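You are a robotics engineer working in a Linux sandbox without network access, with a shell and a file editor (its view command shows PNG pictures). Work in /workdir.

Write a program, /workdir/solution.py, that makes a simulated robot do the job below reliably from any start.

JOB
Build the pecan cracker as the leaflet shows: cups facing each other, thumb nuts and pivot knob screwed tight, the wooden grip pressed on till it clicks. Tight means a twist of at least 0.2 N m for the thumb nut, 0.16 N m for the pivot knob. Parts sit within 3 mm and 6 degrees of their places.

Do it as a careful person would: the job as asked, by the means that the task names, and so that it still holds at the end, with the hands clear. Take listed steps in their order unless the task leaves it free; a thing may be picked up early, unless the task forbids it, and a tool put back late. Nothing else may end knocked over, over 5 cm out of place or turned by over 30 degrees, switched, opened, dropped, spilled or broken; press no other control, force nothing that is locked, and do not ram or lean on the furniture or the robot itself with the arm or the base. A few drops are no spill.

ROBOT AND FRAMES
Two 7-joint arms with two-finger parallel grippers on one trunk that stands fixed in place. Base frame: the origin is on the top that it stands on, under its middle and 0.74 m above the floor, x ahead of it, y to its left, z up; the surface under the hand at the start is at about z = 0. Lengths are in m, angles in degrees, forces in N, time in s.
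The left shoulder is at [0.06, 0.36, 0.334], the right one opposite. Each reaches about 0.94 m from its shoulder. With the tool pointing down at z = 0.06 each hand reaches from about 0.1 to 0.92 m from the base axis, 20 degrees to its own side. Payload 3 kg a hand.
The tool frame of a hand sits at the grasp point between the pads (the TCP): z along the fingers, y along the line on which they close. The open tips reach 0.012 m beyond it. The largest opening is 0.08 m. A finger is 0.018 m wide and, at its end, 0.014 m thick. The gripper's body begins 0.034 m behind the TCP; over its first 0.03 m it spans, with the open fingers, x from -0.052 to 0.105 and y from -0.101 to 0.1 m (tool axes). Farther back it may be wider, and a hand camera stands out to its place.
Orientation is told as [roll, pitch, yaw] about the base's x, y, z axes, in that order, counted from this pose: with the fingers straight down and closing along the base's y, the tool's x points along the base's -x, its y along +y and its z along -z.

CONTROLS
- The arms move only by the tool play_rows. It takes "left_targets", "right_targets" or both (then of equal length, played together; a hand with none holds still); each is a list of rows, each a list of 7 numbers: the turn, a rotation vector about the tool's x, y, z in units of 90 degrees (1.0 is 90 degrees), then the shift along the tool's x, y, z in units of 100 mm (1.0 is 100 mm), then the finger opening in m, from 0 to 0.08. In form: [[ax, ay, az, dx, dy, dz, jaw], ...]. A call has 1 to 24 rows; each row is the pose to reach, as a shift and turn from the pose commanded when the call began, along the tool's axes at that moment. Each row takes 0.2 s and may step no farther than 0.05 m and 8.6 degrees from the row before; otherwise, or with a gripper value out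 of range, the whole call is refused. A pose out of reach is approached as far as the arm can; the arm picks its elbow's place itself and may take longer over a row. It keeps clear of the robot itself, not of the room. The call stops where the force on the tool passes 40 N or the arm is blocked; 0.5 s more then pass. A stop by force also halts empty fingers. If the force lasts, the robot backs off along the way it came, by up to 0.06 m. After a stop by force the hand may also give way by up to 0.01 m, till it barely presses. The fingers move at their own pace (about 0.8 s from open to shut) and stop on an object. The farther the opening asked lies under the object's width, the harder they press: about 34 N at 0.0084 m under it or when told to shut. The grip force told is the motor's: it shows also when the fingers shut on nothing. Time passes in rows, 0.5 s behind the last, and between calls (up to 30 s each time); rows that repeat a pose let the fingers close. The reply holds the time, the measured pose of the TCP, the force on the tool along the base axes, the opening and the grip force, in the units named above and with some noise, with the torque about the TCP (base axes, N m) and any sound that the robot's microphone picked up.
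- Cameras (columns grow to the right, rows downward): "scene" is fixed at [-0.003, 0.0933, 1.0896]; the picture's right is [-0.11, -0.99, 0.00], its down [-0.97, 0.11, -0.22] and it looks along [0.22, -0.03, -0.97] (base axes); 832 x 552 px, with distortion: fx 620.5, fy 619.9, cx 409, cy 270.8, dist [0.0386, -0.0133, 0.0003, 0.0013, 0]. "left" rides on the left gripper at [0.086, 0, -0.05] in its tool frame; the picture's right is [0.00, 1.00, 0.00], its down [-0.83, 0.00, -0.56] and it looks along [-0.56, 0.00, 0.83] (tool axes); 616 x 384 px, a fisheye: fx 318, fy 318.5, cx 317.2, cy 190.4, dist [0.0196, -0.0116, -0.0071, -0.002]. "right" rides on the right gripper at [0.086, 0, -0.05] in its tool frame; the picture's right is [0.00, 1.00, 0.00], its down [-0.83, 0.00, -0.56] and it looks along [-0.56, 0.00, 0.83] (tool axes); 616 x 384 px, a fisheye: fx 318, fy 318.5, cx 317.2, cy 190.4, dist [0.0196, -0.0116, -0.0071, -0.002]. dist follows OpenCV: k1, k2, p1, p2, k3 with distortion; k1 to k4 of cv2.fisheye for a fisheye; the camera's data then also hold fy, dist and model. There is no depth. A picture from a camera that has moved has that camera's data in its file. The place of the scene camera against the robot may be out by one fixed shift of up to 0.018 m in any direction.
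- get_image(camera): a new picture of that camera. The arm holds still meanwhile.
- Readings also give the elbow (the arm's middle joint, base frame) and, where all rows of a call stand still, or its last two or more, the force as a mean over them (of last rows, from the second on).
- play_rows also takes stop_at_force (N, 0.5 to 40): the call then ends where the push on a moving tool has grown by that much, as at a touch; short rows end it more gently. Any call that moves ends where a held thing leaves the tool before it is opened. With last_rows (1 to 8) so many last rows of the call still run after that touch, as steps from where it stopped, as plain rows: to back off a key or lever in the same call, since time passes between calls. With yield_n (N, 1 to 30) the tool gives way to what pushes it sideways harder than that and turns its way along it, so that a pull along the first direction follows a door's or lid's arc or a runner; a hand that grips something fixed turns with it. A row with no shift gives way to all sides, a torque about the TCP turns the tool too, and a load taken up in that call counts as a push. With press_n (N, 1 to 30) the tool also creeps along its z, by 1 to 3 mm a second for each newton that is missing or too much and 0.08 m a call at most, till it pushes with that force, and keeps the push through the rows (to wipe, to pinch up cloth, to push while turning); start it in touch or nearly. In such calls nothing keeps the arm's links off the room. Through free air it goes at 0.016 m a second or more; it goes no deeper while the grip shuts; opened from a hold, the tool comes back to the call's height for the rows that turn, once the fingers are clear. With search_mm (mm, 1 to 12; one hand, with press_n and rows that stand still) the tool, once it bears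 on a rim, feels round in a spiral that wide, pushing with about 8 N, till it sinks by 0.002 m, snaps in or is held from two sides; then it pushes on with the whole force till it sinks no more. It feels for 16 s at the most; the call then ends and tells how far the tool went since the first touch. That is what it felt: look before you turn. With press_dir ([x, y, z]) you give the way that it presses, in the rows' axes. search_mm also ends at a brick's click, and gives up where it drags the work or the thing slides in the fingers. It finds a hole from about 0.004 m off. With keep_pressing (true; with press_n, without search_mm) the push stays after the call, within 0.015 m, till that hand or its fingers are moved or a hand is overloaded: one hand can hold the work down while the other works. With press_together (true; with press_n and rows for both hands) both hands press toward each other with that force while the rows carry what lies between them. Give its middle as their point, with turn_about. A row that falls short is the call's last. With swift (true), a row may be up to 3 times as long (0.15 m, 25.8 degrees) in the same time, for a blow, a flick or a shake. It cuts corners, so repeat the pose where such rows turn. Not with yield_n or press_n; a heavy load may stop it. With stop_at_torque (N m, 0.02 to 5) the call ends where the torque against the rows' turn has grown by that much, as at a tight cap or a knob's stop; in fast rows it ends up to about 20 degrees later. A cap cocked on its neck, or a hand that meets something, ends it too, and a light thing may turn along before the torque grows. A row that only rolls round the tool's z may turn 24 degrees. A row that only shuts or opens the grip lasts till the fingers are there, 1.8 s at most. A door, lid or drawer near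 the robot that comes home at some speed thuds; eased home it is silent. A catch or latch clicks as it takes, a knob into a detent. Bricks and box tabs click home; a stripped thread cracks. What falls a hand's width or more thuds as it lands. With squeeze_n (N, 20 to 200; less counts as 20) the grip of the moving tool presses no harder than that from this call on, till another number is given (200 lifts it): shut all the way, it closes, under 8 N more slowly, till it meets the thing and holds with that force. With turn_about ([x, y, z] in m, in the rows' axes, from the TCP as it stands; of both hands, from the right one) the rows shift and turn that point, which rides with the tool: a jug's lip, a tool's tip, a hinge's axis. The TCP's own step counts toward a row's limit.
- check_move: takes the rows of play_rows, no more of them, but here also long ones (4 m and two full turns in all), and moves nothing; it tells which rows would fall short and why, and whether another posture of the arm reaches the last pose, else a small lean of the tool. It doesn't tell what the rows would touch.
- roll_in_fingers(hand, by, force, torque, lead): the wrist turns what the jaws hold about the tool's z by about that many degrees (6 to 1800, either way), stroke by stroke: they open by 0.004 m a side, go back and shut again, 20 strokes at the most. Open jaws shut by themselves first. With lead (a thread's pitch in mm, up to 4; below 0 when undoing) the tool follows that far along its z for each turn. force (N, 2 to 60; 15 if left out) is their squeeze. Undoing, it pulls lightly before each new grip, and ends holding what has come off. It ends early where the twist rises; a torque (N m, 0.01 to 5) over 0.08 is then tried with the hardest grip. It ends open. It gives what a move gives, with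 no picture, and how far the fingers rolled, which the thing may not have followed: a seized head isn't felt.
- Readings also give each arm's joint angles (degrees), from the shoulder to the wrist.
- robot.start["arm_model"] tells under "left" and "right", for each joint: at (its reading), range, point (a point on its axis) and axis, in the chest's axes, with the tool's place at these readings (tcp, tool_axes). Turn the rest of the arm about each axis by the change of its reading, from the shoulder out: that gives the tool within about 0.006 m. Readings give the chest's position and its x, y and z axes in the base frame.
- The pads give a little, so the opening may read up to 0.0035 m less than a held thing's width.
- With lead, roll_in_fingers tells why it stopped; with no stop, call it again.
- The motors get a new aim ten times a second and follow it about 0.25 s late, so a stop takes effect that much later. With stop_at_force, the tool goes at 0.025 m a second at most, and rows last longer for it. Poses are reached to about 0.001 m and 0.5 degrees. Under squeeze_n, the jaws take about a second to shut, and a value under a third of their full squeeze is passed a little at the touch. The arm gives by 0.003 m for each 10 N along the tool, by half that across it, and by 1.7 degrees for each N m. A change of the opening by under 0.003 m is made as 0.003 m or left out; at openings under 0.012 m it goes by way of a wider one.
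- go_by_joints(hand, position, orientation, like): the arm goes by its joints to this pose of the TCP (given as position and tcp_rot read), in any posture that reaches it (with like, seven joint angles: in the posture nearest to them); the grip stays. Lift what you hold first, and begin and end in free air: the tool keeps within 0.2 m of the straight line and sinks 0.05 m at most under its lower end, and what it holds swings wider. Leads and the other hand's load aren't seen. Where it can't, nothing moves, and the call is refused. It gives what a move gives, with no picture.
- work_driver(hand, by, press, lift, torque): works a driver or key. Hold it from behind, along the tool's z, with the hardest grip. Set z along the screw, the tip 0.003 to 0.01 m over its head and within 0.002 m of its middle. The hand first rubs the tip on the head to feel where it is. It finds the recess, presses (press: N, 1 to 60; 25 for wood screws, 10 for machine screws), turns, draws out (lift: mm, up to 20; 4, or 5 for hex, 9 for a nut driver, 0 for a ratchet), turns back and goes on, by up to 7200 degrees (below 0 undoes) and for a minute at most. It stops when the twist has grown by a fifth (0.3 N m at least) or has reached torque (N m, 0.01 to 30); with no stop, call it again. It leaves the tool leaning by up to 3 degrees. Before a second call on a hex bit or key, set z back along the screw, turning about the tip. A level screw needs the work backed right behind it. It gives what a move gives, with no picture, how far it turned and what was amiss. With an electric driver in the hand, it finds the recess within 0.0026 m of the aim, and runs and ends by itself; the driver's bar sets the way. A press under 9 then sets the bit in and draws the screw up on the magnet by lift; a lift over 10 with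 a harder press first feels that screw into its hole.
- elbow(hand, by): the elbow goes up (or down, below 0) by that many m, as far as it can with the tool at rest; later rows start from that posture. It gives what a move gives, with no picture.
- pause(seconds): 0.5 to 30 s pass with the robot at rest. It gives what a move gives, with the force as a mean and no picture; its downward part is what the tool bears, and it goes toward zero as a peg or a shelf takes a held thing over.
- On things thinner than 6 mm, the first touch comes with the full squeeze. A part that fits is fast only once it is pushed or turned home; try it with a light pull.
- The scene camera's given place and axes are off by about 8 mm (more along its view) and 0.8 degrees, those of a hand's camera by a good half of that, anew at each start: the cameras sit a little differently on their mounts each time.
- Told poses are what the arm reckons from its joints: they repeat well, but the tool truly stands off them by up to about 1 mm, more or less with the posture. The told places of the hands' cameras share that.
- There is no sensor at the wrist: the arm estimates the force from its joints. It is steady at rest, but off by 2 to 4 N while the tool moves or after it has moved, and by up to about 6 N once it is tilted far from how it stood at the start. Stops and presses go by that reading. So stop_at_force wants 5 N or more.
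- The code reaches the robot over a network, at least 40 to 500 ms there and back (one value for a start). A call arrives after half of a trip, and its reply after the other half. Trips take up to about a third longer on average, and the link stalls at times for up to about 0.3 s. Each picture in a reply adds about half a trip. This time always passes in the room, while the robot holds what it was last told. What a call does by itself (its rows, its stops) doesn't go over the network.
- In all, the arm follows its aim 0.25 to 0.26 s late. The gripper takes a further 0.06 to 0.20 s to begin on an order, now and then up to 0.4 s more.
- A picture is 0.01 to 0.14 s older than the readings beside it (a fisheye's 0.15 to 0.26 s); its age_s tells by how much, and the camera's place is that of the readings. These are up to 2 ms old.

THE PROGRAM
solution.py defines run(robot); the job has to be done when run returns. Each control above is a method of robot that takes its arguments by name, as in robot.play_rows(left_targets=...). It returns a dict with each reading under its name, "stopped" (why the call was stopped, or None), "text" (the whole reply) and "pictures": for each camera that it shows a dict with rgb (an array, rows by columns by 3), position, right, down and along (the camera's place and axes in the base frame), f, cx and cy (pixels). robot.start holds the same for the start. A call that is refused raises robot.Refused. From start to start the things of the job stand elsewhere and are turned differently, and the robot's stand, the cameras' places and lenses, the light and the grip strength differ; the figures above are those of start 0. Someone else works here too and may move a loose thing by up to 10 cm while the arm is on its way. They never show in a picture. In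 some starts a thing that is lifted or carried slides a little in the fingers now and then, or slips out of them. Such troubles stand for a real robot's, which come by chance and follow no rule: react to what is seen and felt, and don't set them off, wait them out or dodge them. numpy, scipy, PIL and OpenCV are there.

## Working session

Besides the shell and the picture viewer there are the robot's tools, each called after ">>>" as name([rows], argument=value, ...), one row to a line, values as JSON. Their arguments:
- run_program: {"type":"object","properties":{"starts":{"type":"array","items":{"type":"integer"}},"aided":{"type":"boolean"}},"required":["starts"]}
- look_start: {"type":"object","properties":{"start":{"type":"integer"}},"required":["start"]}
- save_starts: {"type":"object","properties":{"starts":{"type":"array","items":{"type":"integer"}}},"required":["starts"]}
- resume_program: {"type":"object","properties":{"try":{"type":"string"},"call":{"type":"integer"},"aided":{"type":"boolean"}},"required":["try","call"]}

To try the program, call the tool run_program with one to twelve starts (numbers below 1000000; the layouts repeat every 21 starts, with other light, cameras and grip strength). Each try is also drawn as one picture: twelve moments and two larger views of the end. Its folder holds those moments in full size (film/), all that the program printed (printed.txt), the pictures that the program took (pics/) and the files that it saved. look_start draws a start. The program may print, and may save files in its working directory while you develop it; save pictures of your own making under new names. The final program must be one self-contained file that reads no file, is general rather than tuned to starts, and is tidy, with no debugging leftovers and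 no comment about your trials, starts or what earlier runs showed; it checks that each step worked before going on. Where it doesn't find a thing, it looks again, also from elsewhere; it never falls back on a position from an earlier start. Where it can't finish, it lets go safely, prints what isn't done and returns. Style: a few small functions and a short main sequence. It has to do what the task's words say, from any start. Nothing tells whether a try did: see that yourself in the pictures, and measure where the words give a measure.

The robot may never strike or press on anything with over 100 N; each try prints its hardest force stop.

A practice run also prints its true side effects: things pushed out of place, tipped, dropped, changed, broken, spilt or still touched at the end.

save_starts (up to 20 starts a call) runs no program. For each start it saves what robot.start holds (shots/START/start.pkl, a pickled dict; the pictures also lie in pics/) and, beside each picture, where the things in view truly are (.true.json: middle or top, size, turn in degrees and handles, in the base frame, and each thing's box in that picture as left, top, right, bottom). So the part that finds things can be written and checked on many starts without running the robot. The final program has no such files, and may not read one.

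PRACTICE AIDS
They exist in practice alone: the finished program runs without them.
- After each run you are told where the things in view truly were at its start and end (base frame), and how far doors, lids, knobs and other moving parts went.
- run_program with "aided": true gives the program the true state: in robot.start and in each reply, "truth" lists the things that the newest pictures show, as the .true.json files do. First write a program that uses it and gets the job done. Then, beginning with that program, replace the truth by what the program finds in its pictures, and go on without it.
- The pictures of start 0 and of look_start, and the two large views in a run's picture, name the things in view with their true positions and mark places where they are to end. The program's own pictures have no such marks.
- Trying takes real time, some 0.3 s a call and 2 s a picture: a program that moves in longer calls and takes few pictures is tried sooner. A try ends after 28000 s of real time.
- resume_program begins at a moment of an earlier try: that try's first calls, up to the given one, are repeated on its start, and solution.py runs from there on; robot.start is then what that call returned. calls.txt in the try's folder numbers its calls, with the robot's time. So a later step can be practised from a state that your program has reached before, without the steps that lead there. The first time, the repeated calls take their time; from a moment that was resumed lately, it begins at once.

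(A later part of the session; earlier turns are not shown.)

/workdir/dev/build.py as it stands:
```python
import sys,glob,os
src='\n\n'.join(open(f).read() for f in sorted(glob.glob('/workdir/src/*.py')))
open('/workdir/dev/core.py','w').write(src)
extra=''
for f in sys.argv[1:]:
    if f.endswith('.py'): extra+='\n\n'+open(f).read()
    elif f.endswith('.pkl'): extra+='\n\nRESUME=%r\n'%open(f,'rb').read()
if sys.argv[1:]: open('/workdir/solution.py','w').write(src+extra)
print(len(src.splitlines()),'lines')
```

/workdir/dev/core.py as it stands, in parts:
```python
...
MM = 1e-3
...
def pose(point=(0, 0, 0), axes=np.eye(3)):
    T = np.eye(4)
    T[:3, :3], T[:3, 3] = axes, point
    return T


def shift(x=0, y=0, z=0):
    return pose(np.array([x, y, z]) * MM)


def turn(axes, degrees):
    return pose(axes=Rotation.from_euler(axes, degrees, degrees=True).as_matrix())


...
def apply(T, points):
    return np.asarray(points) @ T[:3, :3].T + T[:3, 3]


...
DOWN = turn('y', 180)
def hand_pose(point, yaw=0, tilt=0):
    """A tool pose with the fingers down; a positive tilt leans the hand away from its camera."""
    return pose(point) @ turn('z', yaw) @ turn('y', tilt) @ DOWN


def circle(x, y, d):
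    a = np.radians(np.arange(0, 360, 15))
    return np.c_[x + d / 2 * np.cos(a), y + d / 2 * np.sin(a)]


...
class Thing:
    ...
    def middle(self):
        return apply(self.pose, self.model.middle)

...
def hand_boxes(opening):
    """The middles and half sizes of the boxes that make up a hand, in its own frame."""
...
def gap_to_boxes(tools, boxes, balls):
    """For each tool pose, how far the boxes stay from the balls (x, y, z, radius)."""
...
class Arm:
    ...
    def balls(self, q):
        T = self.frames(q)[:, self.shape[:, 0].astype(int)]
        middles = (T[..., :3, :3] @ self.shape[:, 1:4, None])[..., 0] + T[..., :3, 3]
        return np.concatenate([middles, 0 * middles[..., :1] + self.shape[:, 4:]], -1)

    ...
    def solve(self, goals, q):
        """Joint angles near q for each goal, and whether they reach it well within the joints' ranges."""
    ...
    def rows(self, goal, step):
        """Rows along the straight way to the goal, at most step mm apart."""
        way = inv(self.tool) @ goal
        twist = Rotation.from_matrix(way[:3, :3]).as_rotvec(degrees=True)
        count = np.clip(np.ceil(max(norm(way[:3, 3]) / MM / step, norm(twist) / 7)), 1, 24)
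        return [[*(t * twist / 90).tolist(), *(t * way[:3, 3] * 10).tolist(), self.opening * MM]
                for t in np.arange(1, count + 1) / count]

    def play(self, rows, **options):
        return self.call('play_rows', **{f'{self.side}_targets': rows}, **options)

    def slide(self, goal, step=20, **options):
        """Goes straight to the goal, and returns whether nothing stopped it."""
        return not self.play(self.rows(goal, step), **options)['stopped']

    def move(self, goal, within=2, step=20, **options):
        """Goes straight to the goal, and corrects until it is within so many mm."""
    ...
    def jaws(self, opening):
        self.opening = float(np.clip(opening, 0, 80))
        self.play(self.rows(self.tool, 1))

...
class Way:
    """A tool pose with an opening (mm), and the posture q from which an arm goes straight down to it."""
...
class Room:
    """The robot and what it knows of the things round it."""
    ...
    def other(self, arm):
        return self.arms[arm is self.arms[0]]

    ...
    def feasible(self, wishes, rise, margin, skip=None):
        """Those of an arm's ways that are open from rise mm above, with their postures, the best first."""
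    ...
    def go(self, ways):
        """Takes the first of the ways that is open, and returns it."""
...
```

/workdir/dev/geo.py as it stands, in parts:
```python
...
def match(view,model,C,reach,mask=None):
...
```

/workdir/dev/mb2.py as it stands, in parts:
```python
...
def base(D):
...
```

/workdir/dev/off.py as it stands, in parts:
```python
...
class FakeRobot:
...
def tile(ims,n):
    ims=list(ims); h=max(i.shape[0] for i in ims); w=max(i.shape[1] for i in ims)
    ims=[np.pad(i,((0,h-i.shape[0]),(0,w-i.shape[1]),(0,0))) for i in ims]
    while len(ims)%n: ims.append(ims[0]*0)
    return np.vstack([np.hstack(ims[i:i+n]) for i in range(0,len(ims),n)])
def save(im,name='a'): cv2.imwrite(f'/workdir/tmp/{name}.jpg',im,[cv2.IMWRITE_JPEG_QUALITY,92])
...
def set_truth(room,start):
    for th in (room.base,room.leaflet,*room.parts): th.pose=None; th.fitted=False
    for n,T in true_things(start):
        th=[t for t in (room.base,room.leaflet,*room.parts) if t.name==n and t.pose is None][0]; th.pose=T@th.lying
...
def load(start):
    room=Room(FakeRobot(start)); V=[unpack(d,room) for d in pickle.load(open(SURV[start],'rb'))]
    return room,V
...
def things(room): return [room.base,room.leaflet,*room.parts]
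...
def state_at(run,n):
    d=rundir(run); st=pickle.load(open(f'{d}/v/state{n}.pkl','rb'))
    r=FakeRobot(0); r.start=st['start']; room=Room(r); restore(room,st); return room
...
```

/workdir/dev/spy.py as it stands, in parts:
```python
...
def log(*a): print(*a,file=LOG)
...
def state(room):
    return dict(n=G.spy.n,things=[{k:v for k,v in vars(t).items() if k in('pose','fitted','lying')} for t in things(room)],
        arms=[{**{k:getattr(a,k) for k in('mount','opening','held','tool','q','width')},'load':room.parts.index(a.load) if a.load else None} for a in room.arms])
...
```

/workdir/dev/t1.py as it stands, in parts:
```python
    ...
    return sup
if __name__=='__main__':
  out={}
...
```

```bash
cd /workdir && cat src/c_vision.py; cat dev/off.py; cat dev/t5.py; cat tmp/t5.txt | head -70
```

```text
# ---------------------------------------------------------------- seeing

COLOURS = {'steel': ((-0.17, 0.27, 0.1), (0.08, 0.11, 0.45)), 'white': ((-0.13, 0.2, 0.3), (0.08, 0.1, 0.4)),
           'black': ((-0.17, 0.3, -0.9), (0.1, 0.14, 0.4)), 'brown': ((0.19, 0.14, -0.75), (0.14, 0.13, 0.45)),
           'red': ((0.8, 0.21, -0.7), (0.3, 0.2, 0.5)), 'orange': ((0.37, -0.35, -0.1), (0.16, 0.22, 0.5)),
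           'brass': ((0.06, -0.7, -0.15), (0.14, 0.28, 0.6)), 'green': ((-0.55, 0.13, -0.4), (0.2, 0.2, 0.7))}
CORNERS = np.array(list(itertools.product((-1, 1), repeat=3)))
CELL = 2 * MM
TABLE = CELL * np.stack(np.meshgrid(np.arange(-60, 392), np.arange(-344, 344)), -1)


def edge_field(image):
    """Per pixel the gradient's doubled angle as a vector, of length near 1 on a clear edge."""
    gx, gy = (cv2.Sobel(image, -1, *order, scale=1 / 8) for order in ((1, 0), (0, 1)))
    xx, yy, xy = (cv2.transform(g, np.ones((1, 3))) for g in (gx * gx, gy * gy, gx * gy))
    return np.dstack([xx - yy, 2 * xy]) / (xx + yy + 30)[..., None]


def doubled(normals):
    return np.c_[normals[:, 0] ** 2 - normals[:, 1] ** 2, 2 * normals[:, 0] * normals[:, 1]]


def sample(image, at):
    if not at.size:
        return np.zeros((*at.shape[:-1], 1))
    flat = at.reshape(len(at), -1, 2).astype(np.float32)
    values = cv2.remap(image, flat, None, cv2.INTER_LINEAR, borderMode=cv2.BORDER_REPLICATE)
    return values.reshape(*at.shape[:-1], -1)


def tones(image):
    """Per pixel how much redder, bluer and brighter it is than the wooden table, on a log scale."""
    r, g, b = np.log(image + 4).transpose(2, 0, 1)
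    tone = np.dstack([r - g, b - g, g])
    wood = (abs(r - g - 0.18) < 0.11) & (abs(b - g + 0.25) < 0.17) & (g > 4)
    return tone - np.median(tone[wood if wood.any() else ~wood], 0)


def likeness(tone, colour):
    middle, spread = np.float32(COLOURS[colour])
    return np.exp(-0.5 * (((tone - middle) / spread) ** 2).sum(-1) ** 2 / 4)


class View:
    """A picture from a hand camera."""

    def __init__(self, picture, arm):
        self.lens, self.arm, self.tool = picture, arm, arm.tool
        axes = np.c_[picture['right'], picture['down'], picture['along']]
        self.told = pose(picture['position'], Rotation.from_matrix(axes).as_matrix())
        self.image = cv2.GaussianBlur(picture['rgb'].astype(np.float32), (0, 0), 0.6)
        self.edges, self.tones = edge_field(self.image), tones(self.image)
        self.load = [(arm.load, arm.tool @ arm.held)] if arm.load else []
        lens = cv2.circle(np.zeros(self.image.shape[:2], np.float32), (int(picture['cx']), int(picture['cy'])),
                          int(picture['f']), 1, -1)
        self.clear = np.pad(lens[4:-4, 4:-4], 4)
        for middle, half in zip(*np.array(hand_boxes(arm.width))[:, -6:]):
            corners = self.pixels(apply(self.tool, middle + (half + MM) * CORNERS))
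            cv2.fillConvexPoly(self.clear, cv2.convexHull(corners.astype(np.int32)), 0)

    @property
    def camera(self):
        return self.told @ self.arm.mount

    def project(self, local):
        """The pixels of points that are given in the camera's frame."""
        lens, r = self.lens, np.hypot(local[..., 0], local[..., 1]) + 1e-9
        t = np.minimum(np.arctan2(r, local[..., 2]), 1.3)
        scale = t * np.polyval([*lens['dist'][::-1], 1], t * t) / r
        return local[..., :2] * scale[..., None] * (lens['f'], lens['fy']) + (lens['cx'], lens['cy'])

    def pixels(self, points):
        return self.project(apply(inv(self.camera), points))

    def shows(self, points, thing=None, others=()):
        """Which of the thing's points are in the picture, with no finger and no other thing before them."""
        free = sample(self.clear, self.pixels(points))[:, 0] > 0.5
        for other, T in self.load + [(other, other.pose) for other in others]:
            if other is not thing and free.any():
                free[free] = ~other.model.hides(apply(inv(T), points[free]), apply(inv(T), self.camera[:3, 3]))
        return free

    def stencil(self, colour):
        """The same view with nothing but the patches of one colour in it."""
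        view = copy.copy(self)
        patches = likeness(cv2.GaussianBlur(self.tones, (0, 0), 1), colour) > 0.2
        view.image = cv2.GaussianBlur(np.dstack([patches] * 3) * np.float32(100), (0, 0), 1)
        view.edges = edge_field(view.image)
        return view


class Outline:
    """The edges of a thing as they should appear in a view; place(x) is its pose in the camera's frame."""

    def __init__(self, view, thing, place, x, others):
        model, C = thing.model, place(x)
        i = model.visible(inv(C)[:3, 3])
        i = i[view.shows(apply(view.camera @ C, model.probes[i]), thing, others)]
        self.view, self.at = view, view.project(apply(C, model.points[i]))
        along = view.project(apply(C, model.points[i] + model.tangents[i] * model.length[i, None])) - self.at
        self.normals = unit(along)[:, ::-1] * (1, -1)
        self.weights = np.minimum(norm(along, axis=1), 6) * model.trust[i]
        self.slopes = np.stack([view.project(apply(place(x + step), model.points[i])) - self.at
                                for step in 1e-6 * np.eye(len(x))], -1) / 1e-6

    def scores(self, changes, blur=0):
        """How many pixels of edge would be borne out after each of the changes to x."""
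        edges = cv2.GaussianBlur(self.view.edges, (0, 0), blur) if blur > 0.5 else self.view.edges
        at = self.at + (changes @ self.slopes.reshape(-1, changes.shape[1]).T).reshape(len(changes), -1, 2)
        return sample(edges, at).reshape(len(changes), -1) @ (doubled(self.normals) * self.weights[:, None]).ravel()

    def offsets(self, reach):
        """How far along their normals the nearest edges in the picture lie, and how clear these are."""
        steps, tangents = np.arange(-reach - 1, reach + 1.1, 0.5), self.normals[:, ::-1] * (1, -1)
        across = self.at[:, None] + self.normals[:, None] * steps[:, None]
        profile = sum(sample(self.view.image, across + k * tangents[:, None]) for k in (-1, 0, 1)) / 3
        rise = norm(profile[:, 2:] - profile[:, :-2], axis=-1)
        before, here, after, steps = rise[:, :-2], rise[:, 1:-1], rise[:, 2:], steps[2:-2]
        merit = ((here >= before) & (here > after)) * np.minimum(here, 25) * np.exp(-(steps / reach) ** 2)
        best = np.arange(len(merit)), merit.argmax(1)
        a, b, c = before[best], here[best], after[best]
        return (steps[best[1]] + 0.25 * np.clip((a - c) / (a - 2 * b + c - 1e-9), -1, 1),
                np.clip((b - 2.5) / 8, 0, 1) * (merit[best] > 0))


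def scatter_search(outlines, spread):
    """The change that fits best among random ones of this spread, narrowed down in rounds."""
    random, best = np.random.default_rng(0), np.zeros((1, len(spread)))
    pixels = np.median(np.concatenate([norm(o.slopes * spread, axis=(1, 2)) for o in outlines]))
    for scale, count in ((1, 2000), (0.3, 40), (0.1, 30)):
        changes = (best[:, None] + scale * spread * random.normal(size=(len(best), count, len(spread))))
        changes = np.vstack([best, *changes])
        scores = sum(o.scores(changes, 0.12 * scale * pixels) for o in outlines)
        best = changes[np.argsort(-scores * (1 - 0.01 * ((changes / spread) ** 2).sum(1)))[:20]]
    return best[0]


def align(thing, views, place, spread, others=(), reaches=(3, 3, 2, 2), search=True):
    """Fits x so that place(view, x) puts the thing's edges on those of the views.

    Returns x, which is taken to be within about the spread, and the share of the edges that are borne out.
    """
    def outlines():
        found = [Outline(view, thing, lambda y: place(view, y), x, others) for view in views]
        return [o for o in found if len(o.at)]

    x = np.zeros(len(spread))
    seen = outlines()
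    if search and seen:
        x = scatter_search(seen, spread)
    for reach in reaches:
        seen = outlines()
        if not seen:
            return x, 0
        J = np.vstack([(o.slopes * o.normals[..., None]).sum(1) for o in seen])
        offsets, clear = np.hstack([o.offsets(reach) for o in seen])
        weights, change = 0.15 * clear * np.concatenate([o.weights for o in seen]), 0 * x
        for softness in (0.6, 0.4, 0.3, 0.25, 0.25):
            w = weights / (1 + ((J @ change - offsets) / (softness * reach)) ** 2) ** 2
            change = np.linalg.solve(J.T @ (J * w[:, None]) + np.diag(spread ** -2), J.T @ (w * offsets) - x / spread ** 2)
        x = x + change
    return x, sum(o.scores(change[None])[0] for o in seen) / (sum(o.weights.sum() for o in seen) + 20)


def spread_of(mm, degrees):
    return np.r_[np.ones(3) * mm * MM, np.radians(np.ones(3) * degrees)] + 1e-7


def fit(thing, T, views, mm, degrees, others=(), frame=None):
    """The thing's pose near T and its support; it may be off by mm along and degrees about the frame's axes."""
    frame = pose(apply(T, thing.model.middle)) if frame is None else frame
    rest = inv(frame) @ T
    if thing.turns is ANY_WAY:
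        degrees = np.multiply(degrees, abs(rest[:3, 2]) < 0.9)
    x, support = align(thing, views, lambda view, x: inv(view.camera) @ frame @ nudge(x) @ rest,
                       spread_of(mm, degrees), others)
    return frame @ nudge(x) @ rest, support


def mosaic(views, z):
    """The edge field and the tones over the table at height z, as a blend of the views."""
    coarse = cv2.resize(TABLE, None, fx=0.25, fy=0.25)
    points, total, weights = np.dstack([coarse, np.full(coarse.shape[:2], z)]), 0, 1e-3
    for view in views:
        at = cv2.resize(np.float32(view.pixels(points)), None, fx=4, fy=4)
        weight = cv2.resize(np.float32(unit(points - view.camera[:3, 3])[..., 2] ** 6), None, fx=4, fy=4)
        weight = sample(view.clear, at) * weight[..., None]
        total = total + weight * np.dstack([edge_field(sample(view.image, at)), sample(view.tones, at)])
        weights = weights + weight
    return total / weights


def top_outline(thing, lying):
    """The height of the thing's main outline from above, with its points, directions and outward normals."""
    model = thing.model
    i = model.visible(apply(inv(lying), 10 * UP))
    z = apply(lying, model.points[i])[:, 2]
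    height = max(z[z < 0.06], key=lambda h: model.length[i][abs(z - h) < 2 * MM].sum())
    i = i[abs(z - height) < 8 * MM]
    flat = [v @ lying[:2, :3].T for v in (model.tangents[i], model.n1[i] + model.n2[i])]
    return height, apply(lying, model.points[i])[:, :2], unit(flat[0]), unit(flat[1])


def proposals(thing, lying, views, count):
    """The likeliest poses of a thing that lies so on the table, by its outline and its colour."""
    height, points, tangents, outward = top_outline(thing, lying)
    layers = mosaic(views, height)
    layers = np.dstack([layers[..., :2], likeness(layers[..., 2:], thing.colour.split()[0])])
    middle = (points.min(0) + points.max(0)) / 2
    reach = int(norm(points - middle, axis=1).max() / CELL) + 4
    layers = cv2.GaussianBlur(np.pad(layers, ((reach, reach), (reach, reach), (0, 0))), (0, 0), 0.3 + reach / 60)
    period = 360 / len(thing.turns) if lying[2, 2] > 0.9 else 360
    found = []
    for yaw in np.arange(0, period, max(140 / reach, 3)):
        R, template = turn('z', yaw)[:2, :2], np.zeros((2 * reach + 1, 2 * reach + 1, 3), np.float32)
        for offset, values in ((0, np.c_[-doubled(tangents @ R.T), 0 * points[:, 0]]), (-3, UP / 2), (4, -UP / 2)):
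            x, y = np.rint((points - middle + offset * MM * outward) @ R.T / CELL).astype(int).T + reach
            np.add.at(template, (y, x), values)
        scores = cv2.matchTemplate(layers, template, cv2.TM_CCORR)
        for _ in range(count):
            _, score, _, (x, y) = cv2.minMaxLoc(scores)
            cv2.circle(scores, (x, y), 8, 0, -1)
            found.append((score, pose((*TABLE[y, x] - R @ middle, 0)) @ turn('z', yaw) @ lying))
    best = []
    for _, T in sorted(found, key=lambda item: -item[0]):
        if len(best) < count and not any(thing.is_near(T, other, 20, 25) for other in best):
            best.append(T)
    return best


def nearest(views, thing, T, count=3):
    """The views that show the most of a thing at this pose."""
    points = apply(T, thing.model.points[::5])
    merit = [view.shows(points, thing).mean() ** 2 / norm(view.camera[:3, 3] - points.mean(0)) for view in views]
    return [views[i] for i in np.argsort(merit)[::-1][:count] if merit[i] > 0]


def hue_match(thing, T, views, others=()):
    """How well the colours just inside the thing's edges are its own, from 0 to 1."""
    model, colours = thing.model, thing.colour.split()
    shares = {}
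    for view in views:
        i = model.visible(apply(inv(T), view.camera[:3, 3]))
        i = i[view.shows(apply(T, model.probes[i]), thing, others)]
        for solid, colour in enumerate(colours):
            k = i[model.owner[i] == solid]
            if len(k) > 5:
                inside = apply(T, model.points[k] - 2.5 * MM * unit(model.n1[k] + model.n2[k]))
                share = likeness(sample(view.tones, view.pixels(inside)), colour).mean()
                shares[solid] = max(shares.get(solid, 0), min(1, 2.5 * share))
    return np.mean(list(shares.values()) or 0)


def support_of(thing, T, views, others=()):
    """The share of the thing's edges that the views bear out."""
    return align(thing, views, lambda view, x: inv(view.camera) @ nudge(x) @ T, spread_of(0.1, 0), others, (2,), False)[1]


def merit_of(thing, T, views, others=()):
    return support_of(thing, T, views, others) * (0.4 + 0.6 * hue_match(thing, T, views, others))


def sightings(thing, views, others=(), count=6):
    """Where a thing may lie on the table: a list of (merit, pose), the best first."""
    found = []
    for guess in proposals(thing, thing.lying, views, count):
        close = nearest(views, thing, guess)
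        T, _ = fit(thing, guess, close, (2, 2, 0.3), (0, 0, 4), others)
        found.append((merit_of(thing, T, close, others), T))
    return sorted(found, key=lambda item: -item[0])
import sys,pickle,json,glob,time,os
sys.path.insert(0,'/workdir/dev')
from core import *
import core
np.set_printoptions(suppress=True,linewidth=200,precision=2)
class FakeRobot:
    def __init__(s,start): s.start=pickle.load(open(f'/workdir/shots/{start%21}/start.pkl','rb'))
def unpack(d,room):
    a=room.arms[d['side']=='right']; a.tool,a.q,a.width=d['tool'],d['q'],d['width']
    L=dict(d['lens']); L['rgb']=cv2.imdecode(L.pop('png'),1); v=View(L,a); v.name=d.get('name'); return v
def tile(ims,n):
    ims=list(ims); h=max(i.shape[0] for i in ims); w=max(i.shape[1] for i in ims)
    ims=[np.pad(i,((0,h-i.shape[0]),(0,w-i.shape[1]),(0,0))) for i in ims]
    while len(ims)%n: ims.append(ims[0]*0)
    return np.vstack([np.hstack(ims[i:i+n]) for i in range(0,len(ims),n)])
def save(im,name='a'): cv2.imwrite(f'/workdir/tmp/{name}.jpg',im,[cv2.IMWRITE_JPEG_QUALITY,92])
NAMES={'cracker base':'base','shell pan':'shell pan','anvil block':'anvil','ram bar':'ram','keeper plate':'keeper plate','pivot spacer':'spacer','cracker lever':'lever','toggle link':'toggle link','shell guard':'shell guard','thumb nut':'thumb nut','pivot knob':'pivot knob','lever grip':'grip','leaflet':'leaflet'}
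OFFS={'anvil':shift(-5),'ram':shift(5),'lever':shift(0,72),'grip':turn('z',180)}
def true_things(start):
    T={}
    for f in glob.glob(f'/workdir/shots/{start%21}/pics/*.true.json'):
        for t in json.load(open(f))['things']: T[t['name'],tuple(t['centre'])]=t
    return [(NAMES[t['name']],pose((*t['centre'][:2],0))@turn('z',t['yaw'])@OFFS.get(NAMES[t['name']],np.eye(4))) for t in T.values()]
def set_truth(room,start):
    for th in (room.base,room.leaflet,*room.parts): th.pose=None; th.fitted=False
    for n,T in true_things(start):
        th=[t for t in (room.base,room.leaflet,*room.parts) if t.name==n and t.pose is None][0]; th.pose=T@th.lying
def overlay(view,items,s=2,crop=None,others=()):
    im=cv2.resize(view.lens['rgb'][:,:,::-1],None,fx=s,fy=s,interpolation=cv2.INTER_CUBIC); uv=None
    for k,(th,T) in enumerate(items):
        o=Outline(view,th,lambda x:inv(view.camera)@T,np.zeros(1),others)
        if uv is None: uv=view.pixels(apply(T,th.model.middle))
        for u in (o.at+.5)*s-.5: cv2.circle(im,(int(u[0]*16),int(u[1]*16)),12,[(255,0,255),(0,255,255),(255,255,0)][k%3],-1,cv2.LINE_AA,4)
    if crop: im=cv2.getRectSubPix(im,crop,tuple(float(c) for c in np.clip(uv,0,(615,383))*s))
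    return im[::-1,::-1]
SURV={int(f.split('start')[1].split('/')[0]):f for f in sorted(glob.glob('/workdir/runs/01[01]_*/views.pkl'))}
def load(start):
    room=Room(FakeRobot(start)); V=[unpack(d,room) for d in pickle.load(open(SURV[start],'rb'))]
    return room,V
def why(tool,boxes,balls,ref=np.eye(4)):
    local=apply(inv(tool),balls[:,:3]); d=norm(np.maximum(abs(local[:,None]-boxes[0])-boxes[1],0),axis=2)-balls[:,3:]
    i,j=np.unravel_index(d.argmin(),d.shape); return 'gap %.1f box %d at %s'%(d[i,j]*1e3,j,apply(inv(ref),balls[i,:3])*1e3)
def things(room): return [room.base,room.leaflet,*room.parts]
def restore(room,st):
    for t,d in zip(things(room),st['things']): vars(t).update(d)
    for a,d in zip(room.arms,st['arms']): vars(a).update(d); a.load=None if d['load'] is None else room.parts[d['load']]
def rundir(run): return glob.glob('/workdir/runs/%s*'%run)[0]
def at(run,n,room=None):
    d=rundir(run); room=room or Room(FakeRobot(int(d.split('start')[1])))
    p=pickle.load(open(f'{d}/v/{n}.pkl','rb')); restore(room,p['state']); v=unpack(p,room); v.n=n; v.truth=p.get('truth'); return room,v
def fmt(T): return '%s %s'%((T[:3,3]*1e3).round(1),Rotation.from_matrix(T[:3,:3]).as_euler('xyz',degrees=True).round(1))
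def state_at(run,n):
    d=rundir(run); st=pickle.load(open(f'{d}/v/state{n}.pkl','rb'))
    r=FakeRobot(0); r.start=st['start']; room=Room(r); restore(room,st); return room
def which(room,arm,q):
    ob=room.obstacles(arm,parked=True); b=arm.balls(q[None])[0]; j=arm.shape[:,0]; tall=ob[ob[:,2]>.04]
    d=cdist(b[j>2,:3],tall[:,:3])-tall[:,3]-b[j>2,3:]; i,k=np.unravel_index(d.argmin(),d.shape)
    hb=hand_boxes(40); hg=gap_to_boxes(arm.tools(q[None]),hb,ob[ob[:,3]>.03])
    return 'link gap %.0f joint %d at %s vs %s hand gap %.0f'%(d[i,k]*1e3,j[j>2][i],(b[j>2][i]*1e3).round(),(tall[k]*1e3).round(),hg[0]*1e3)
from off import *
# kinematic dry run of the planner on the true layouts
def swing(self,q): self.q=np.array(q); self.tool=self.tools(self.q[None])[0]
Arm.swing=swing
def goto(arm,T): q,ok=arm.solve(T[None],arm.q[None]); arm.swing(q[0]); arm.tool=T
def pick(room,part,ways):
    way=room.go(ways); arm=way.arm; goto(arm,way.goal); arm.load=part; arm.held=inv(arm.tool)@part.pose; arm.width=way.hold.width
    goto(arm,shift(z=HOVER)@arm.tool); return way
for st in [int(a) for a in sys.argv[1:]] or range(21):
    room=Room(FakeRobot(st)); set_truth(room,st); t0=time.time(); line=''
    for a in room.arms: a.swing(a.rest)
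    for p in room.parts:
        n=p.name.split()[-1][:4]
        try:
            if p.pose is None: raise Trouble('unseen')
            W=direct_ways(room,p)
            if not W or W[0].cost>EASY+1:
                R=rough_ways(room,p)
                if not W or R and R[0].cost+EASY-1<W[0].cost:
                    w=pick(room,p,R); arm=w.arm; s=room.go(spare_ways(room,arm)); p.pose=s.hold; arm.load=None; arm.width+=10
                    line+=f' {n.upper()}[{arm.side[0]}{w.cost:.1f}>{s.cost:.1f}]'
                    W=direct_ways(room,p)
            w=pick(room,p,W); arm=w.arm
            if w.cost>4: line+=f' {n}:{arm.side[0]}{w.cost:.1f}'
            s=room.go(seat_ways(room,arm,p,Hold(inv(arm.held),arm.width),-1))
            if s.cost>3.5: line+=f' {n}-seat:{s.cost:.1f}'
            arm.load=None; arm.width+=8
        except Trouble as e:
            line+=f' !!{n}:{e}!!'
            for a in room.arms: a.load=None
        p.pose=room.seat(p); p.fitted=True; room.tried=[]
    print(st,line,'%.0fs'%(time.time()-t0),flush=True)
0  ANVI[r1.0>0.8] RAM[r0.8>1.5] PLAT[r1.3>3.7] LEVE[l2.2>0.5] GRIP[l5.7>1.0] GUAR[r2.1>3.2] 111s
1  ANVI[r1.9>6.4] anvi:r4.6 RAM[r0.9>1.0] PLAT[l0.7>1.9] NUT[r0.9>4.0] NUT[r2.8>21.7] !!nut:the place is out of reach!! LEVE[l2.0>0.2] GUAR[l2.2>3.9] 181s
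2  NUT[r1.7>2.4] LEVE[l1.2>1.1] KNOB[l1.6>2.4] GUAR[l1.7>2.2] 69s
3  PLAT[l2.3>5.1] NUT[r1.4>2.3] NUT[l3.2>3.2] LEVE[r1.7>1.9] 79s
4  PLAT[l1.4>2.6] SPAC[r2.6>6.4] LEVE[r1.0>20.4] !!leve:the place is out of reach!! 99s
5  ANVI[l1.9>1.7] PLAT[r1.1>2.0] NUT[r1.3>6.4] LEVE[l5.8>1.3] knob:l4.1 89s
6  !!pan:there is no free way for the arm!! RAM[r0.7>1.9] LINK[r2.0>3.8] 103s
7  !!plat:there is no free way for the arm!! NUT[r1.8>4.3] !!nut:there is no free way for the arm!! LINK[r2.0>2.6] 95s
8  ANVI[r0.4>0.3] RAM[l0.7>1.6] LEVE[l2.4>3.4] KNOB[l2.3>7.3] LINK[r2.3>20.7] !!link:the place is out of reach!! GRIP[l2.9>7.5] grip:r4.2 113s
9  RAM[r1.4>1.5] PLAT[l2.7>3.0] SPAC[r1.7>2.0] LINK[r2.3>4.6] GRIP[l0.4>1.4] 83s
10  ANVI[r1.3>1.7] NUT[r2.0>2.8] LINK[r3.2>1.0] GRIP[l0.4>0.5] GUAR[l2.4>20.8] !!guar:the place is out of reach!! 103s
11  pan:r4.1 ANVI[r1.1>20.9] !!anvi:the place is out of reach!! NUT[r1.7>2.3] NUT[r1.0>2.9] 84s
12  PAN[r2.1>22.4] !!pan:the place is out of reach!! RAM[r2.7>3.9] spac:l4.0 LEVE[l2.0>0.6] 48s
13  plat:l4.1 NUT[r3.0>2.3] NUT[r0.8>2.7] LINK[l4.4>0.6] GRIP[l2.6>3.2] GUAR[r1.8>3.0] 126s
14  PLAT[l1.2>2.0] NUT[l3.5>7.9] !!spac:there is no free way for the arm!! LEVE[r1.4>0.4] KNOB[r1.7>5.5] GRIP[r2.9>2.0] 145s
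15  PAN[r2.0>7.2] PLAT[l2.5>4.6] !!nut:the place is out of reach!! grip:l4.0 guar:r4.1 47s
16  PAN[l0.4>3.2] ANVI[l0.9>20.2] !!anvi:the place is out of reach!! RAM[l3.6>2.1] PLAT[r0.7>3.1] NUT[l1.8>20.7] !!nut:the place is out of reach!! KNOB[l1.0>2.6] !!grip:the place is out of reach!! GUAR[l3.0>20.8] !!guar:the place is out of reach!! 183s
17  !!anvi:unseen!! RAM[l1.5>7.3] PLAT[l1.7>3.6] LEVE[l0.7>1.3] !!link:unseen!! 46s
18  PAN[l2.4>2.5] ANVI[l2.5>8.9] !!anvi:there is no free way for the arm!! !!ram:there is no free way for the arm!! !!plat:there is no free way for the arm!! !!nut:there is no free way for the arm!! NUT[r1.7>21.3] !!nut:the place is out of reach!! !!spac:there is no free way for the arm!! 153s
19  PLAT[l8.4>1.7] SPAC[r2.8>1.9] LEVE[r1.3>2.6] KNOB[r2.5>22.2] !!knob:the place is out of reach!! GRIP[r0.3>1.5] 153s
20  ANVI[r3.3>6.7] RAM[r6.5>1.2] PLAT[l1.1>1.5] NUT[r1.2>3.3] KNOB[l0.9>3.1] GRIP[l0.9>1.5] 133s
```

View /workdir/start0/pics/000_scene.png

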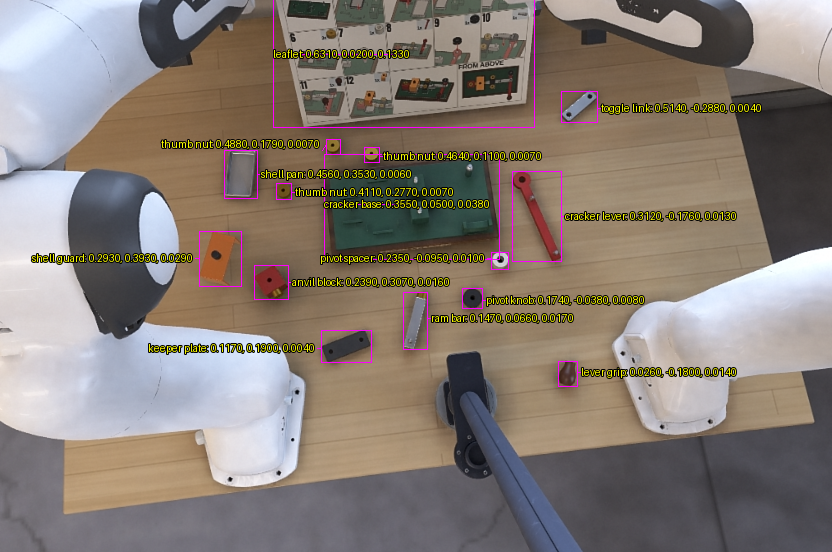

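```bash
cd /workdir && export OPENBLAS_NUM_THREADS=1 && cat > dev/map.py <<'E'
from off import *
# top-view map of the true layouts
def draw(room,s=0.55,extra=()):
    W,H=int(1400*s),int(950*s); im=np.full((H,W,3),255,np.uint8)
    px=lambda p:(int((700-p[1]*1e3)*s),int((850-p[0]*1e3)*s))
    for g in range(-700,701,100): cv2.line(im,px((-.1,g/1e3)),px((.85,g/1e3)),(230,230,230))
    for g in range(-100,851,100): cv2.line(im,px((g/1e3,-.7)),px((g/1e3,.7)),(230,230,230))
    for p in room.stand: cv2.circle(im,px(p),1,(120,120,120),-1)
    for k,t in enumerate(things(room)):
        if t.pose is None: continue
        c=(0,150,0) if k==0 else (200,200,0) if k==1 else (0,0,200)
        for p in apply(t.pose,t.model.points): cv2.circle(im,px(p),0,c,-1)
        if k>1: cv2.putText(im,t.name.split()[-1][:3],px(t.middle()+(0.0,-0.02,0)),0,0.33,(0,0,0))
    for p in extra: cv2.circle(im,px(p),3,(255,0,0),-1)
    return im
if __name__=='__main__':
    ims=[]
    for st in map(int,sys.argv[1:]):
        room=Room(FakeRobot(st)); set_truth(room,st); im=draw(room,0.42); cv2.putText(im,str(st),(5,20),0,0.7,(0,0,0),2); ims.append(im)
    save(tile(ims,3))
E
cd dev && python3 map.py 1 3 4 6 7 8 10 11 12 15 16 18
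```

```text
(no output)
```

View /workdir/tmp/a.jpg

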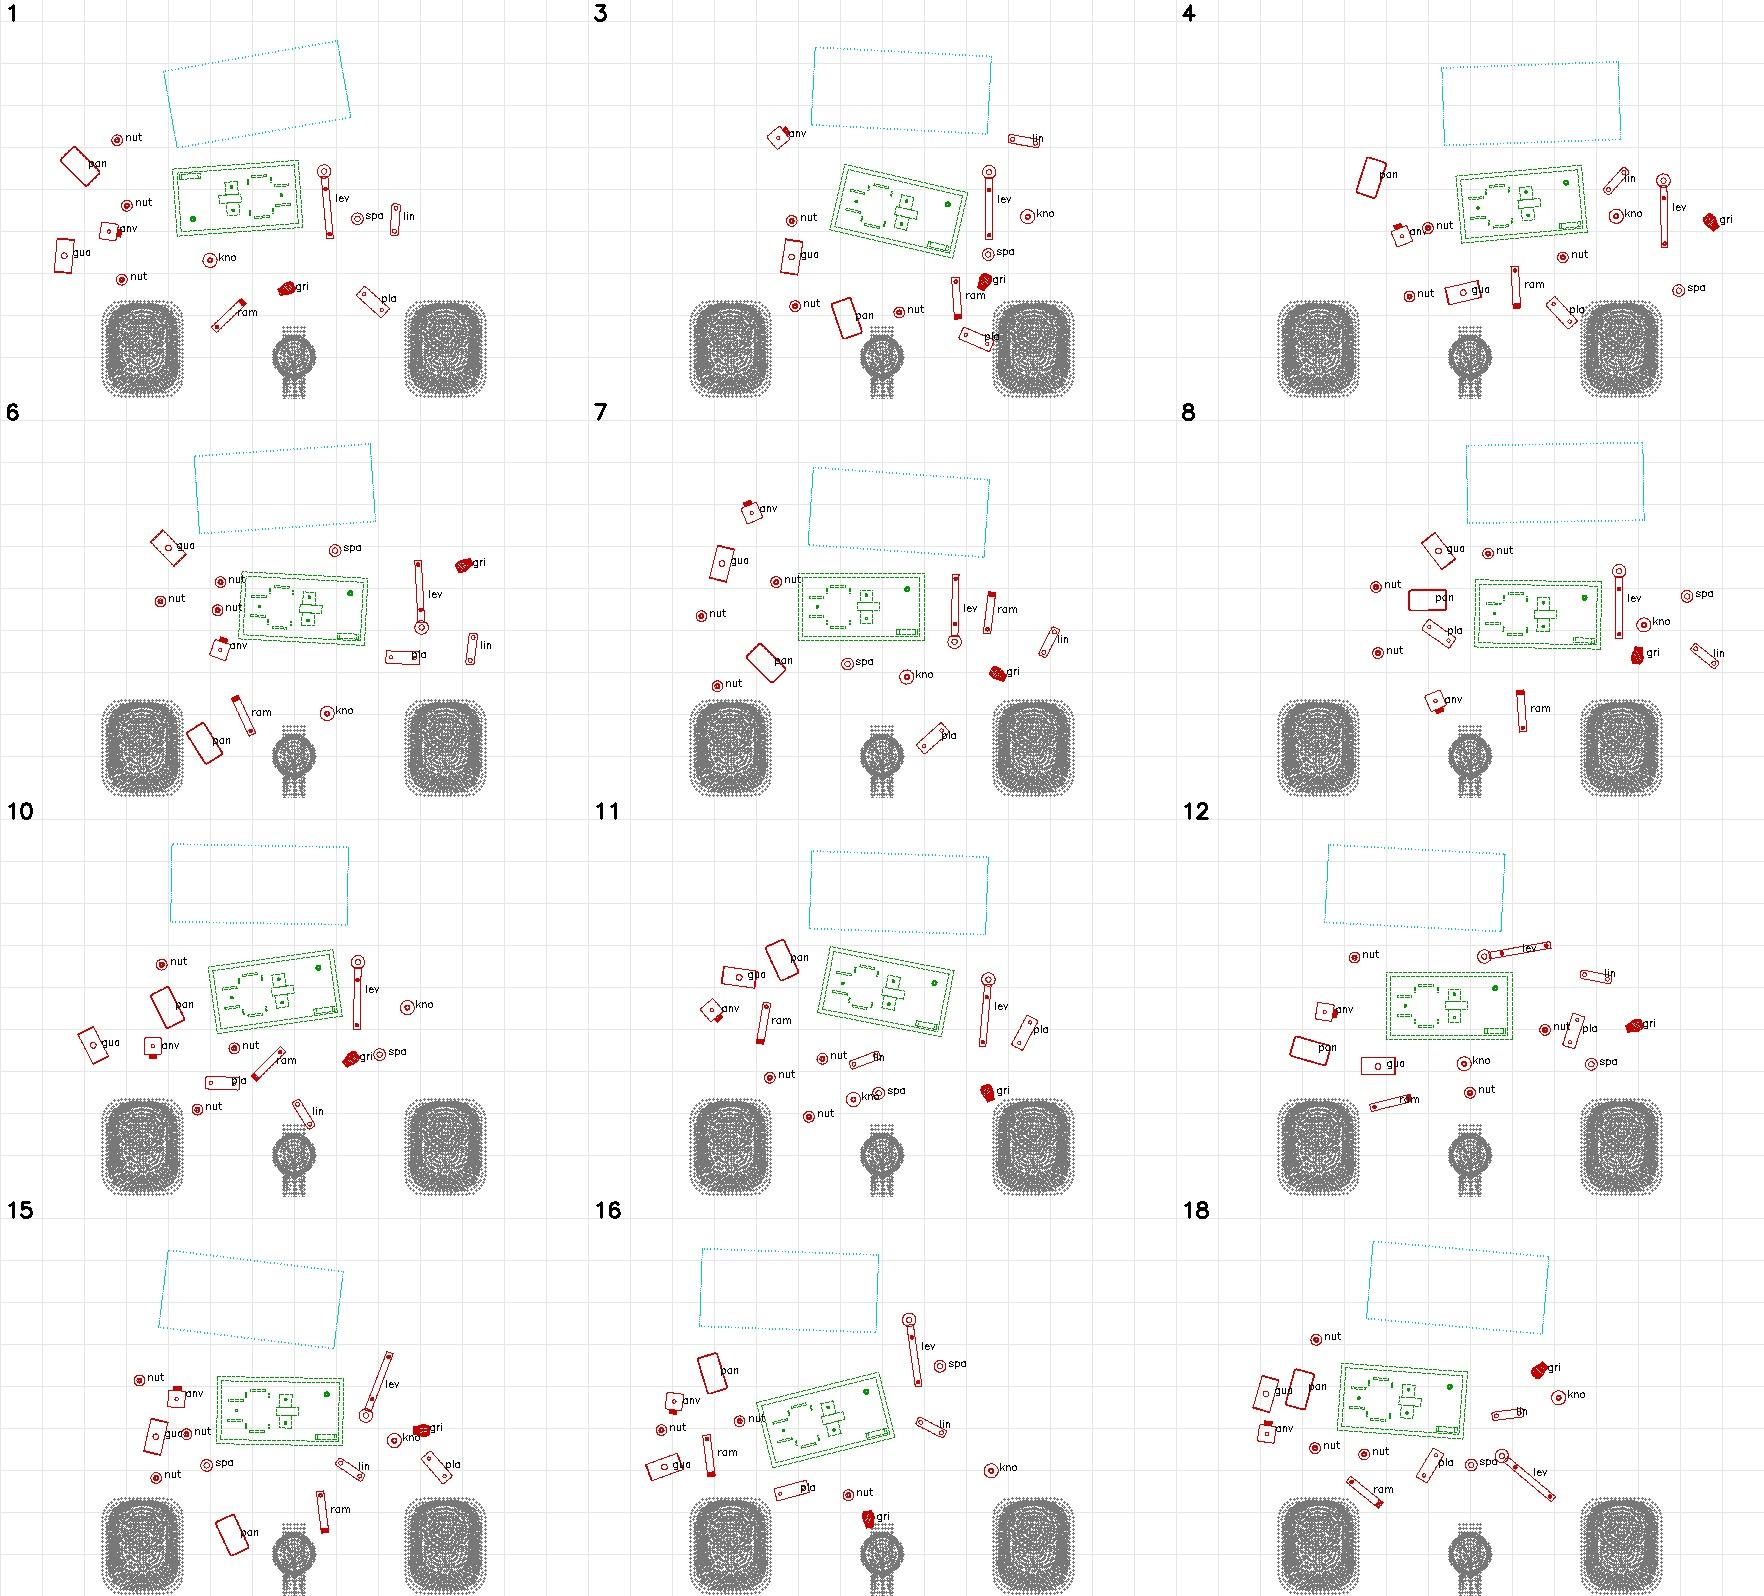

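```bash
cd /workdir && grep -h "REFUSED" runs/02[0-3]*/log.txt | sed 's/REFUSED [0-9]* //' | sed 's/[0-9.]\+/N/g' | sort | uniq -c | sort -rn | cut -c1-330; grep -h "out of reach" runs/02[0-3]*/log.txt | grep "^    >" | sed 's/.*\] \(.*out of reach\)/\1/' | sed 's/[0-9.]\+/N/g' | cut -c1-260 | sort | uniq -c | sort -rn | head; python3 - <<'E'
import pickle
s=pickle.load(open('/workdir/shots/0/start.pkl','rb'))
import json
print(json.dumps(s['arm_model']['left']))
E
```

```text
    196   go_by_joints it found no way there; nothing moved
    151 right hand out of reach, approached as far as the arm can: row N (row N: the arm would meet the other arm; short by N m and N degrees)
     64 T -N left hand out of reach, approached as far as the arm can: row N (row N: the arm would meet the other arm; short by N m and N degrees)
     26 right hand out of reach, approached as far as the arm can: row N (row N: the arm would meet the robot's body; short by N m and N degrees)
     20 left hand out of reach, approached as far as the arm can: row N (row N: joint N at its end (N is at the shoulder); short by N m and N degrees)
     15 T N right hand out of reach, approached as far as the arm can: row N (row N: the arm would meet the other arm; short by N m and N degrees)
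     13 T -N left hand out of reach, approached as far as the arm can: row N (row N: the arm would meet the robot's body; short by N m and N degrees)
     11 T N left hand out of reach, approached as far as the arm can: row N (row N: the arm would meet the robot's body; short by N m and N degrees)
      4 T -N right hand out of reach, approached as far as the arm can: row N (row N: the arm would meet the other arm; short by N m and N degrees)
      3 left hand out of reach, approached as far as the arm can: row N (row N: the arm would meet the robot's body; short by N m and N degrees)
      2 left hand out of reach, approached as far as the arm can: row N (row N: joint N at its end (N is at the shoulder); short by N m and N degrees) | stopped in row N (left hand): the force on the tool passed its limit at N N (the readings are from after the stop);
{"at": [2.32, -0.27, -0.4, 128.48, -0.03, 51.82, 1.94], "range": [[-164.0, 164.0], [-99.0, 99.0], [-164.0, 164.0], [6.0, 174.0], [-164.0, 164.0], [-33.0, 179.0], [-209.0, 119.0]], "point": [[0.06, 0.36, 0.0], [0.06, 0.36, 0.0], [0.0585, 0.3601, 0.316], [0.141, 0.3573, 0.3164], [0.4935, 0.3455, 0.1437], [0.4935, 0.3455, 0.1437], [0.5814, 0.3425, 0.0367]], "axis": [[0.0, 0.0, -1.0], [0.0406, 0.9992, 0.0], [0.0047, -0.0002, -1.0], [0.0335, 0.9994, 0.0], [-0.7853, 0.0264, 0.6185], [0.0339, 0.9994, 0.0004], [0.0004, -0.0004, 1.0]], "slides": [false, false, false, false, false, false, false], "tcp": [0.5814, 0.3426, -0.0633], "tool_axes": [[-1.0, 0.0, 0.0004], [0.0, 1.0, 0.0004], [-0.0004, 0.0004, -1.0]]}
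```

```bash
cd /workdir/dev && export OPENBLAS_NUM_THREADS=1 && cat > t6.py <<'E'
from off import *
import re
def nums(s): return np.array([float(x) for x in re.findall(r'-?\d+\.?\d*',s)])
for d in sorted(glob.glob('/workdir/runs/023*')):
    st=int(d.split('start')[1]); f=sorted(glob.glob(d+'/v/state*.pkl'))[0]
    room=state_at(os.path.basename(d),int(re.search(r'state(\d+)',f)[1])); last={}; seen=[]
    for l in open(d+'/log.txt'):
        m=re.match(r'    > (\d+) \d+s (\w) (\w+) .*@ (\[.*?\]) (\[.*?\]) w.* T \S+ (\[[-\d, ]+\])(.*)',l)
        if not m: continue
        arm=room.arms[m[2]=='r']; q=nums(m[6]); T=pose(nums(m[4])*MM)@turn('xyz',nums(m[5]))@DOWN
        q=arm.solve(T[None],q[None])[0][0]; arm.q=q; arm.tool=T
        if 'would meet' not in m[7]: continue
        if any(abs(q-p).max()<4 for p in seen): continue
        seen.append(q)
        o=room.other(arm); ob=o.balls(o.q[None])[0]; b=arm.balls(q[None])[0]; j=arm.shape[:,0]
        def near(obs,lo=3):
            D=cdist(b[j>=lo,:3],obs[:,:3])-obs[:,3]-b[j>=lo,3:]; i,k=np.unravel_index(D.argmin(),D.shape)
            h=gap_to_boxes(T[None],hand_boxes(40),obs)[0]
            return '%4.0f j%d %s h%3.0f'%(D[i,k]*1e3,j[j>=lo][i],(obs[k,:3]*1e3).round().astype(int).tolist(),h*1e3)
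        S=room.stand
        print(st,m[1],m[2],'other' if 'other arm' in m[7] else 'body ',m[4].replace(' ',''),'| oth',near(ob),'| feet',near(S[abs(S[:,1])>.2]),'| pole',near(S[abs(S[:,1])<.2]))
E
python3 t6.py | sed 's/, /,/g' | head -60
```

```text
1 175 r other [82.3171.979.1] | oth   10 j5 [86,295,334] h 54 | feet   78 j5 [68,303,245] h 46 | pole   28 j4 [-43,0,271] h 52
1 299 r body  [190.8406.484.5] | oth   25 j4 [85,295,334] h100 | feet   56 j4 [116,345,294] h 36 | pole  150 j3 [-69,0,400] h100
10 232 r body  [119.225.581.1] | oth   22 j5 [86,295,334] h 57 | feet   74 j5 [75,304,245] h 39 | pole   45 j4 [-36,0,239] h 83
10 233 r other [118.5225.5129.1] | oth   10 j5 [86,295,334] h 20 | feet   74 j5 [75,304,294] h 42 | pole   55 j4 [-66,0,384] h100
10 243 r body  [116.5228.85.8] | oth   22 j5 [86,295,334] h 53 | feet   75 j5 [89,310,245] h 40 | pole   68 j4 [-39,0,255] h112
10 244 r body  [115.6228.283.8] | oth   22 j5 [86,295,334] h 55 | feet   75 j5 [82,307,245] h 39 | pole   64 j4 [-39,0,255] h114
10 245 r other [115.1227.8135.] | oth    7 j5 [86,295,334] h 17 | feet   74 j5 [82,307,294] h 42 | pole   49 j4 [-72,0,416] h100
10 258 r body  [108.7230.962.3] | oth   59 j4 [86,295,334] h 83 | feet   98 j5 [89,310,206] h 18 | pole   99 j4 [70,25,112] h 92
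10 269 r body  [117.5227.285.8] | oth   18 j5 [86,295,334] h 48 | feet   69 j5 [89,310,245] h 38 | pole  100 j4 [-43,0,271] h100
10 274 r other [117.7227.9121.] | oth    7 j5 [86,295,334] h 16 | feet   68 j5 [89,310,284] h 35 | pole   98 j4 [-49,0,303] h100
10 314 r body  [139.1216.679.8] | oth   28 j4 [86,295,334] h 72 | feet   94 j4 [101,319,313] h 31 | pole  186 j4 [-62,0,368] h100
3 168 l body  [78.5-215.380.4] | oth   19 j5 [85,-295,334] h 56 | feet   71 j5 [75,-304,245] h 40 | pole   26 j4 [-39,0,255] h 69
3 188 l body  [189.8103.278.2] | oth  254 j4 [-7,-270,647] h100 | feet   75 j5 [89,310,303] h 80 | pole   79 j4 [-39,0,255] h 42
3 228 r body  [120.7206.481.] | oth   37 j5 [86,295,334] h 59 | feet   90 j5 [75,304,245] h 30 | pole   60 j4 [-33,0,223] h118
3 230 r other [121.4207.1175.3] | oth   18 j5 [86,295,334] h -2 | feet   89 j5 [75,304,332] h 30 | pole   54 j4 [-52,0,320] h100
```

```bash
cd /workdir && cat > dev/x7.py <<'E'
def MAIN(room):
    robot=room.arms[0].robot
    room.base.pose=pose((0.338,-0.162,0))@turn('z',-91); room.leaflet.pose=pose((0.65,-0.2,0))@turn('z',-90)
    for arm in room.arms: arm.move(shift(-40,0,70)@arm.tool)
    out=[]; rng=np.random.default_rng(int(robot.start['left_position'][0]*1e4)); t0=time.time()
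    paths=[((280,400),(120,380)),((260,300),(110,310)),((200,170),(90,280)),((90,150),(60,280)),((200,60),(30,0)),((130,140),(-10,30))]
    for side in (0,1):
      arm=room.arms[side]
      for a,b in paths:
        for k in range(9):
            yaw,tilt=rng.uniform(0,360),rng.choice([0,0,20,40]); z=rng.choice([45,45,90])
            A,B=[hand_pose(np.array([*p,z])*MM,yaw,tilt) for p in (a,b)]
            try:
                room.go(room.feasible([Way(arm,A,40)],50,10)); arm.jaws(40) if arm.opening!=40 else 0
                arm.slide(A)
            except Trouble as e: continue
            r=arm.play(arm.rows(B,15)); other=room.other(arm)
            out.append(dict(side=side,q=arm.q,tool=arm.tool,other=other.q,text=r['text'],stopped=r['stopped'],A=A,B=B))
            pickle.dump(out,open('probe.pkl','wb'))
            arm.slide(A); arm.slide(shift(z=60)@A)
E
python3 dev/build.py dev/spy.py dev/x7.py; python3 - <<'E'
import json,glob
for f in glob.glob('/workdir/shots/8/pics/*scene.true.json'):
    for t in json.load(open(f))['things']:
        if t['name'] in('cracker base','leaflet'): print(t['name'],t['centre'],t['yaw'])
E
```

```text
1487 lines
cracker base [0.337, -0.162, 0.038] -91.0
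leaflet [0.653, -0.203, 0.133] -89.0
```

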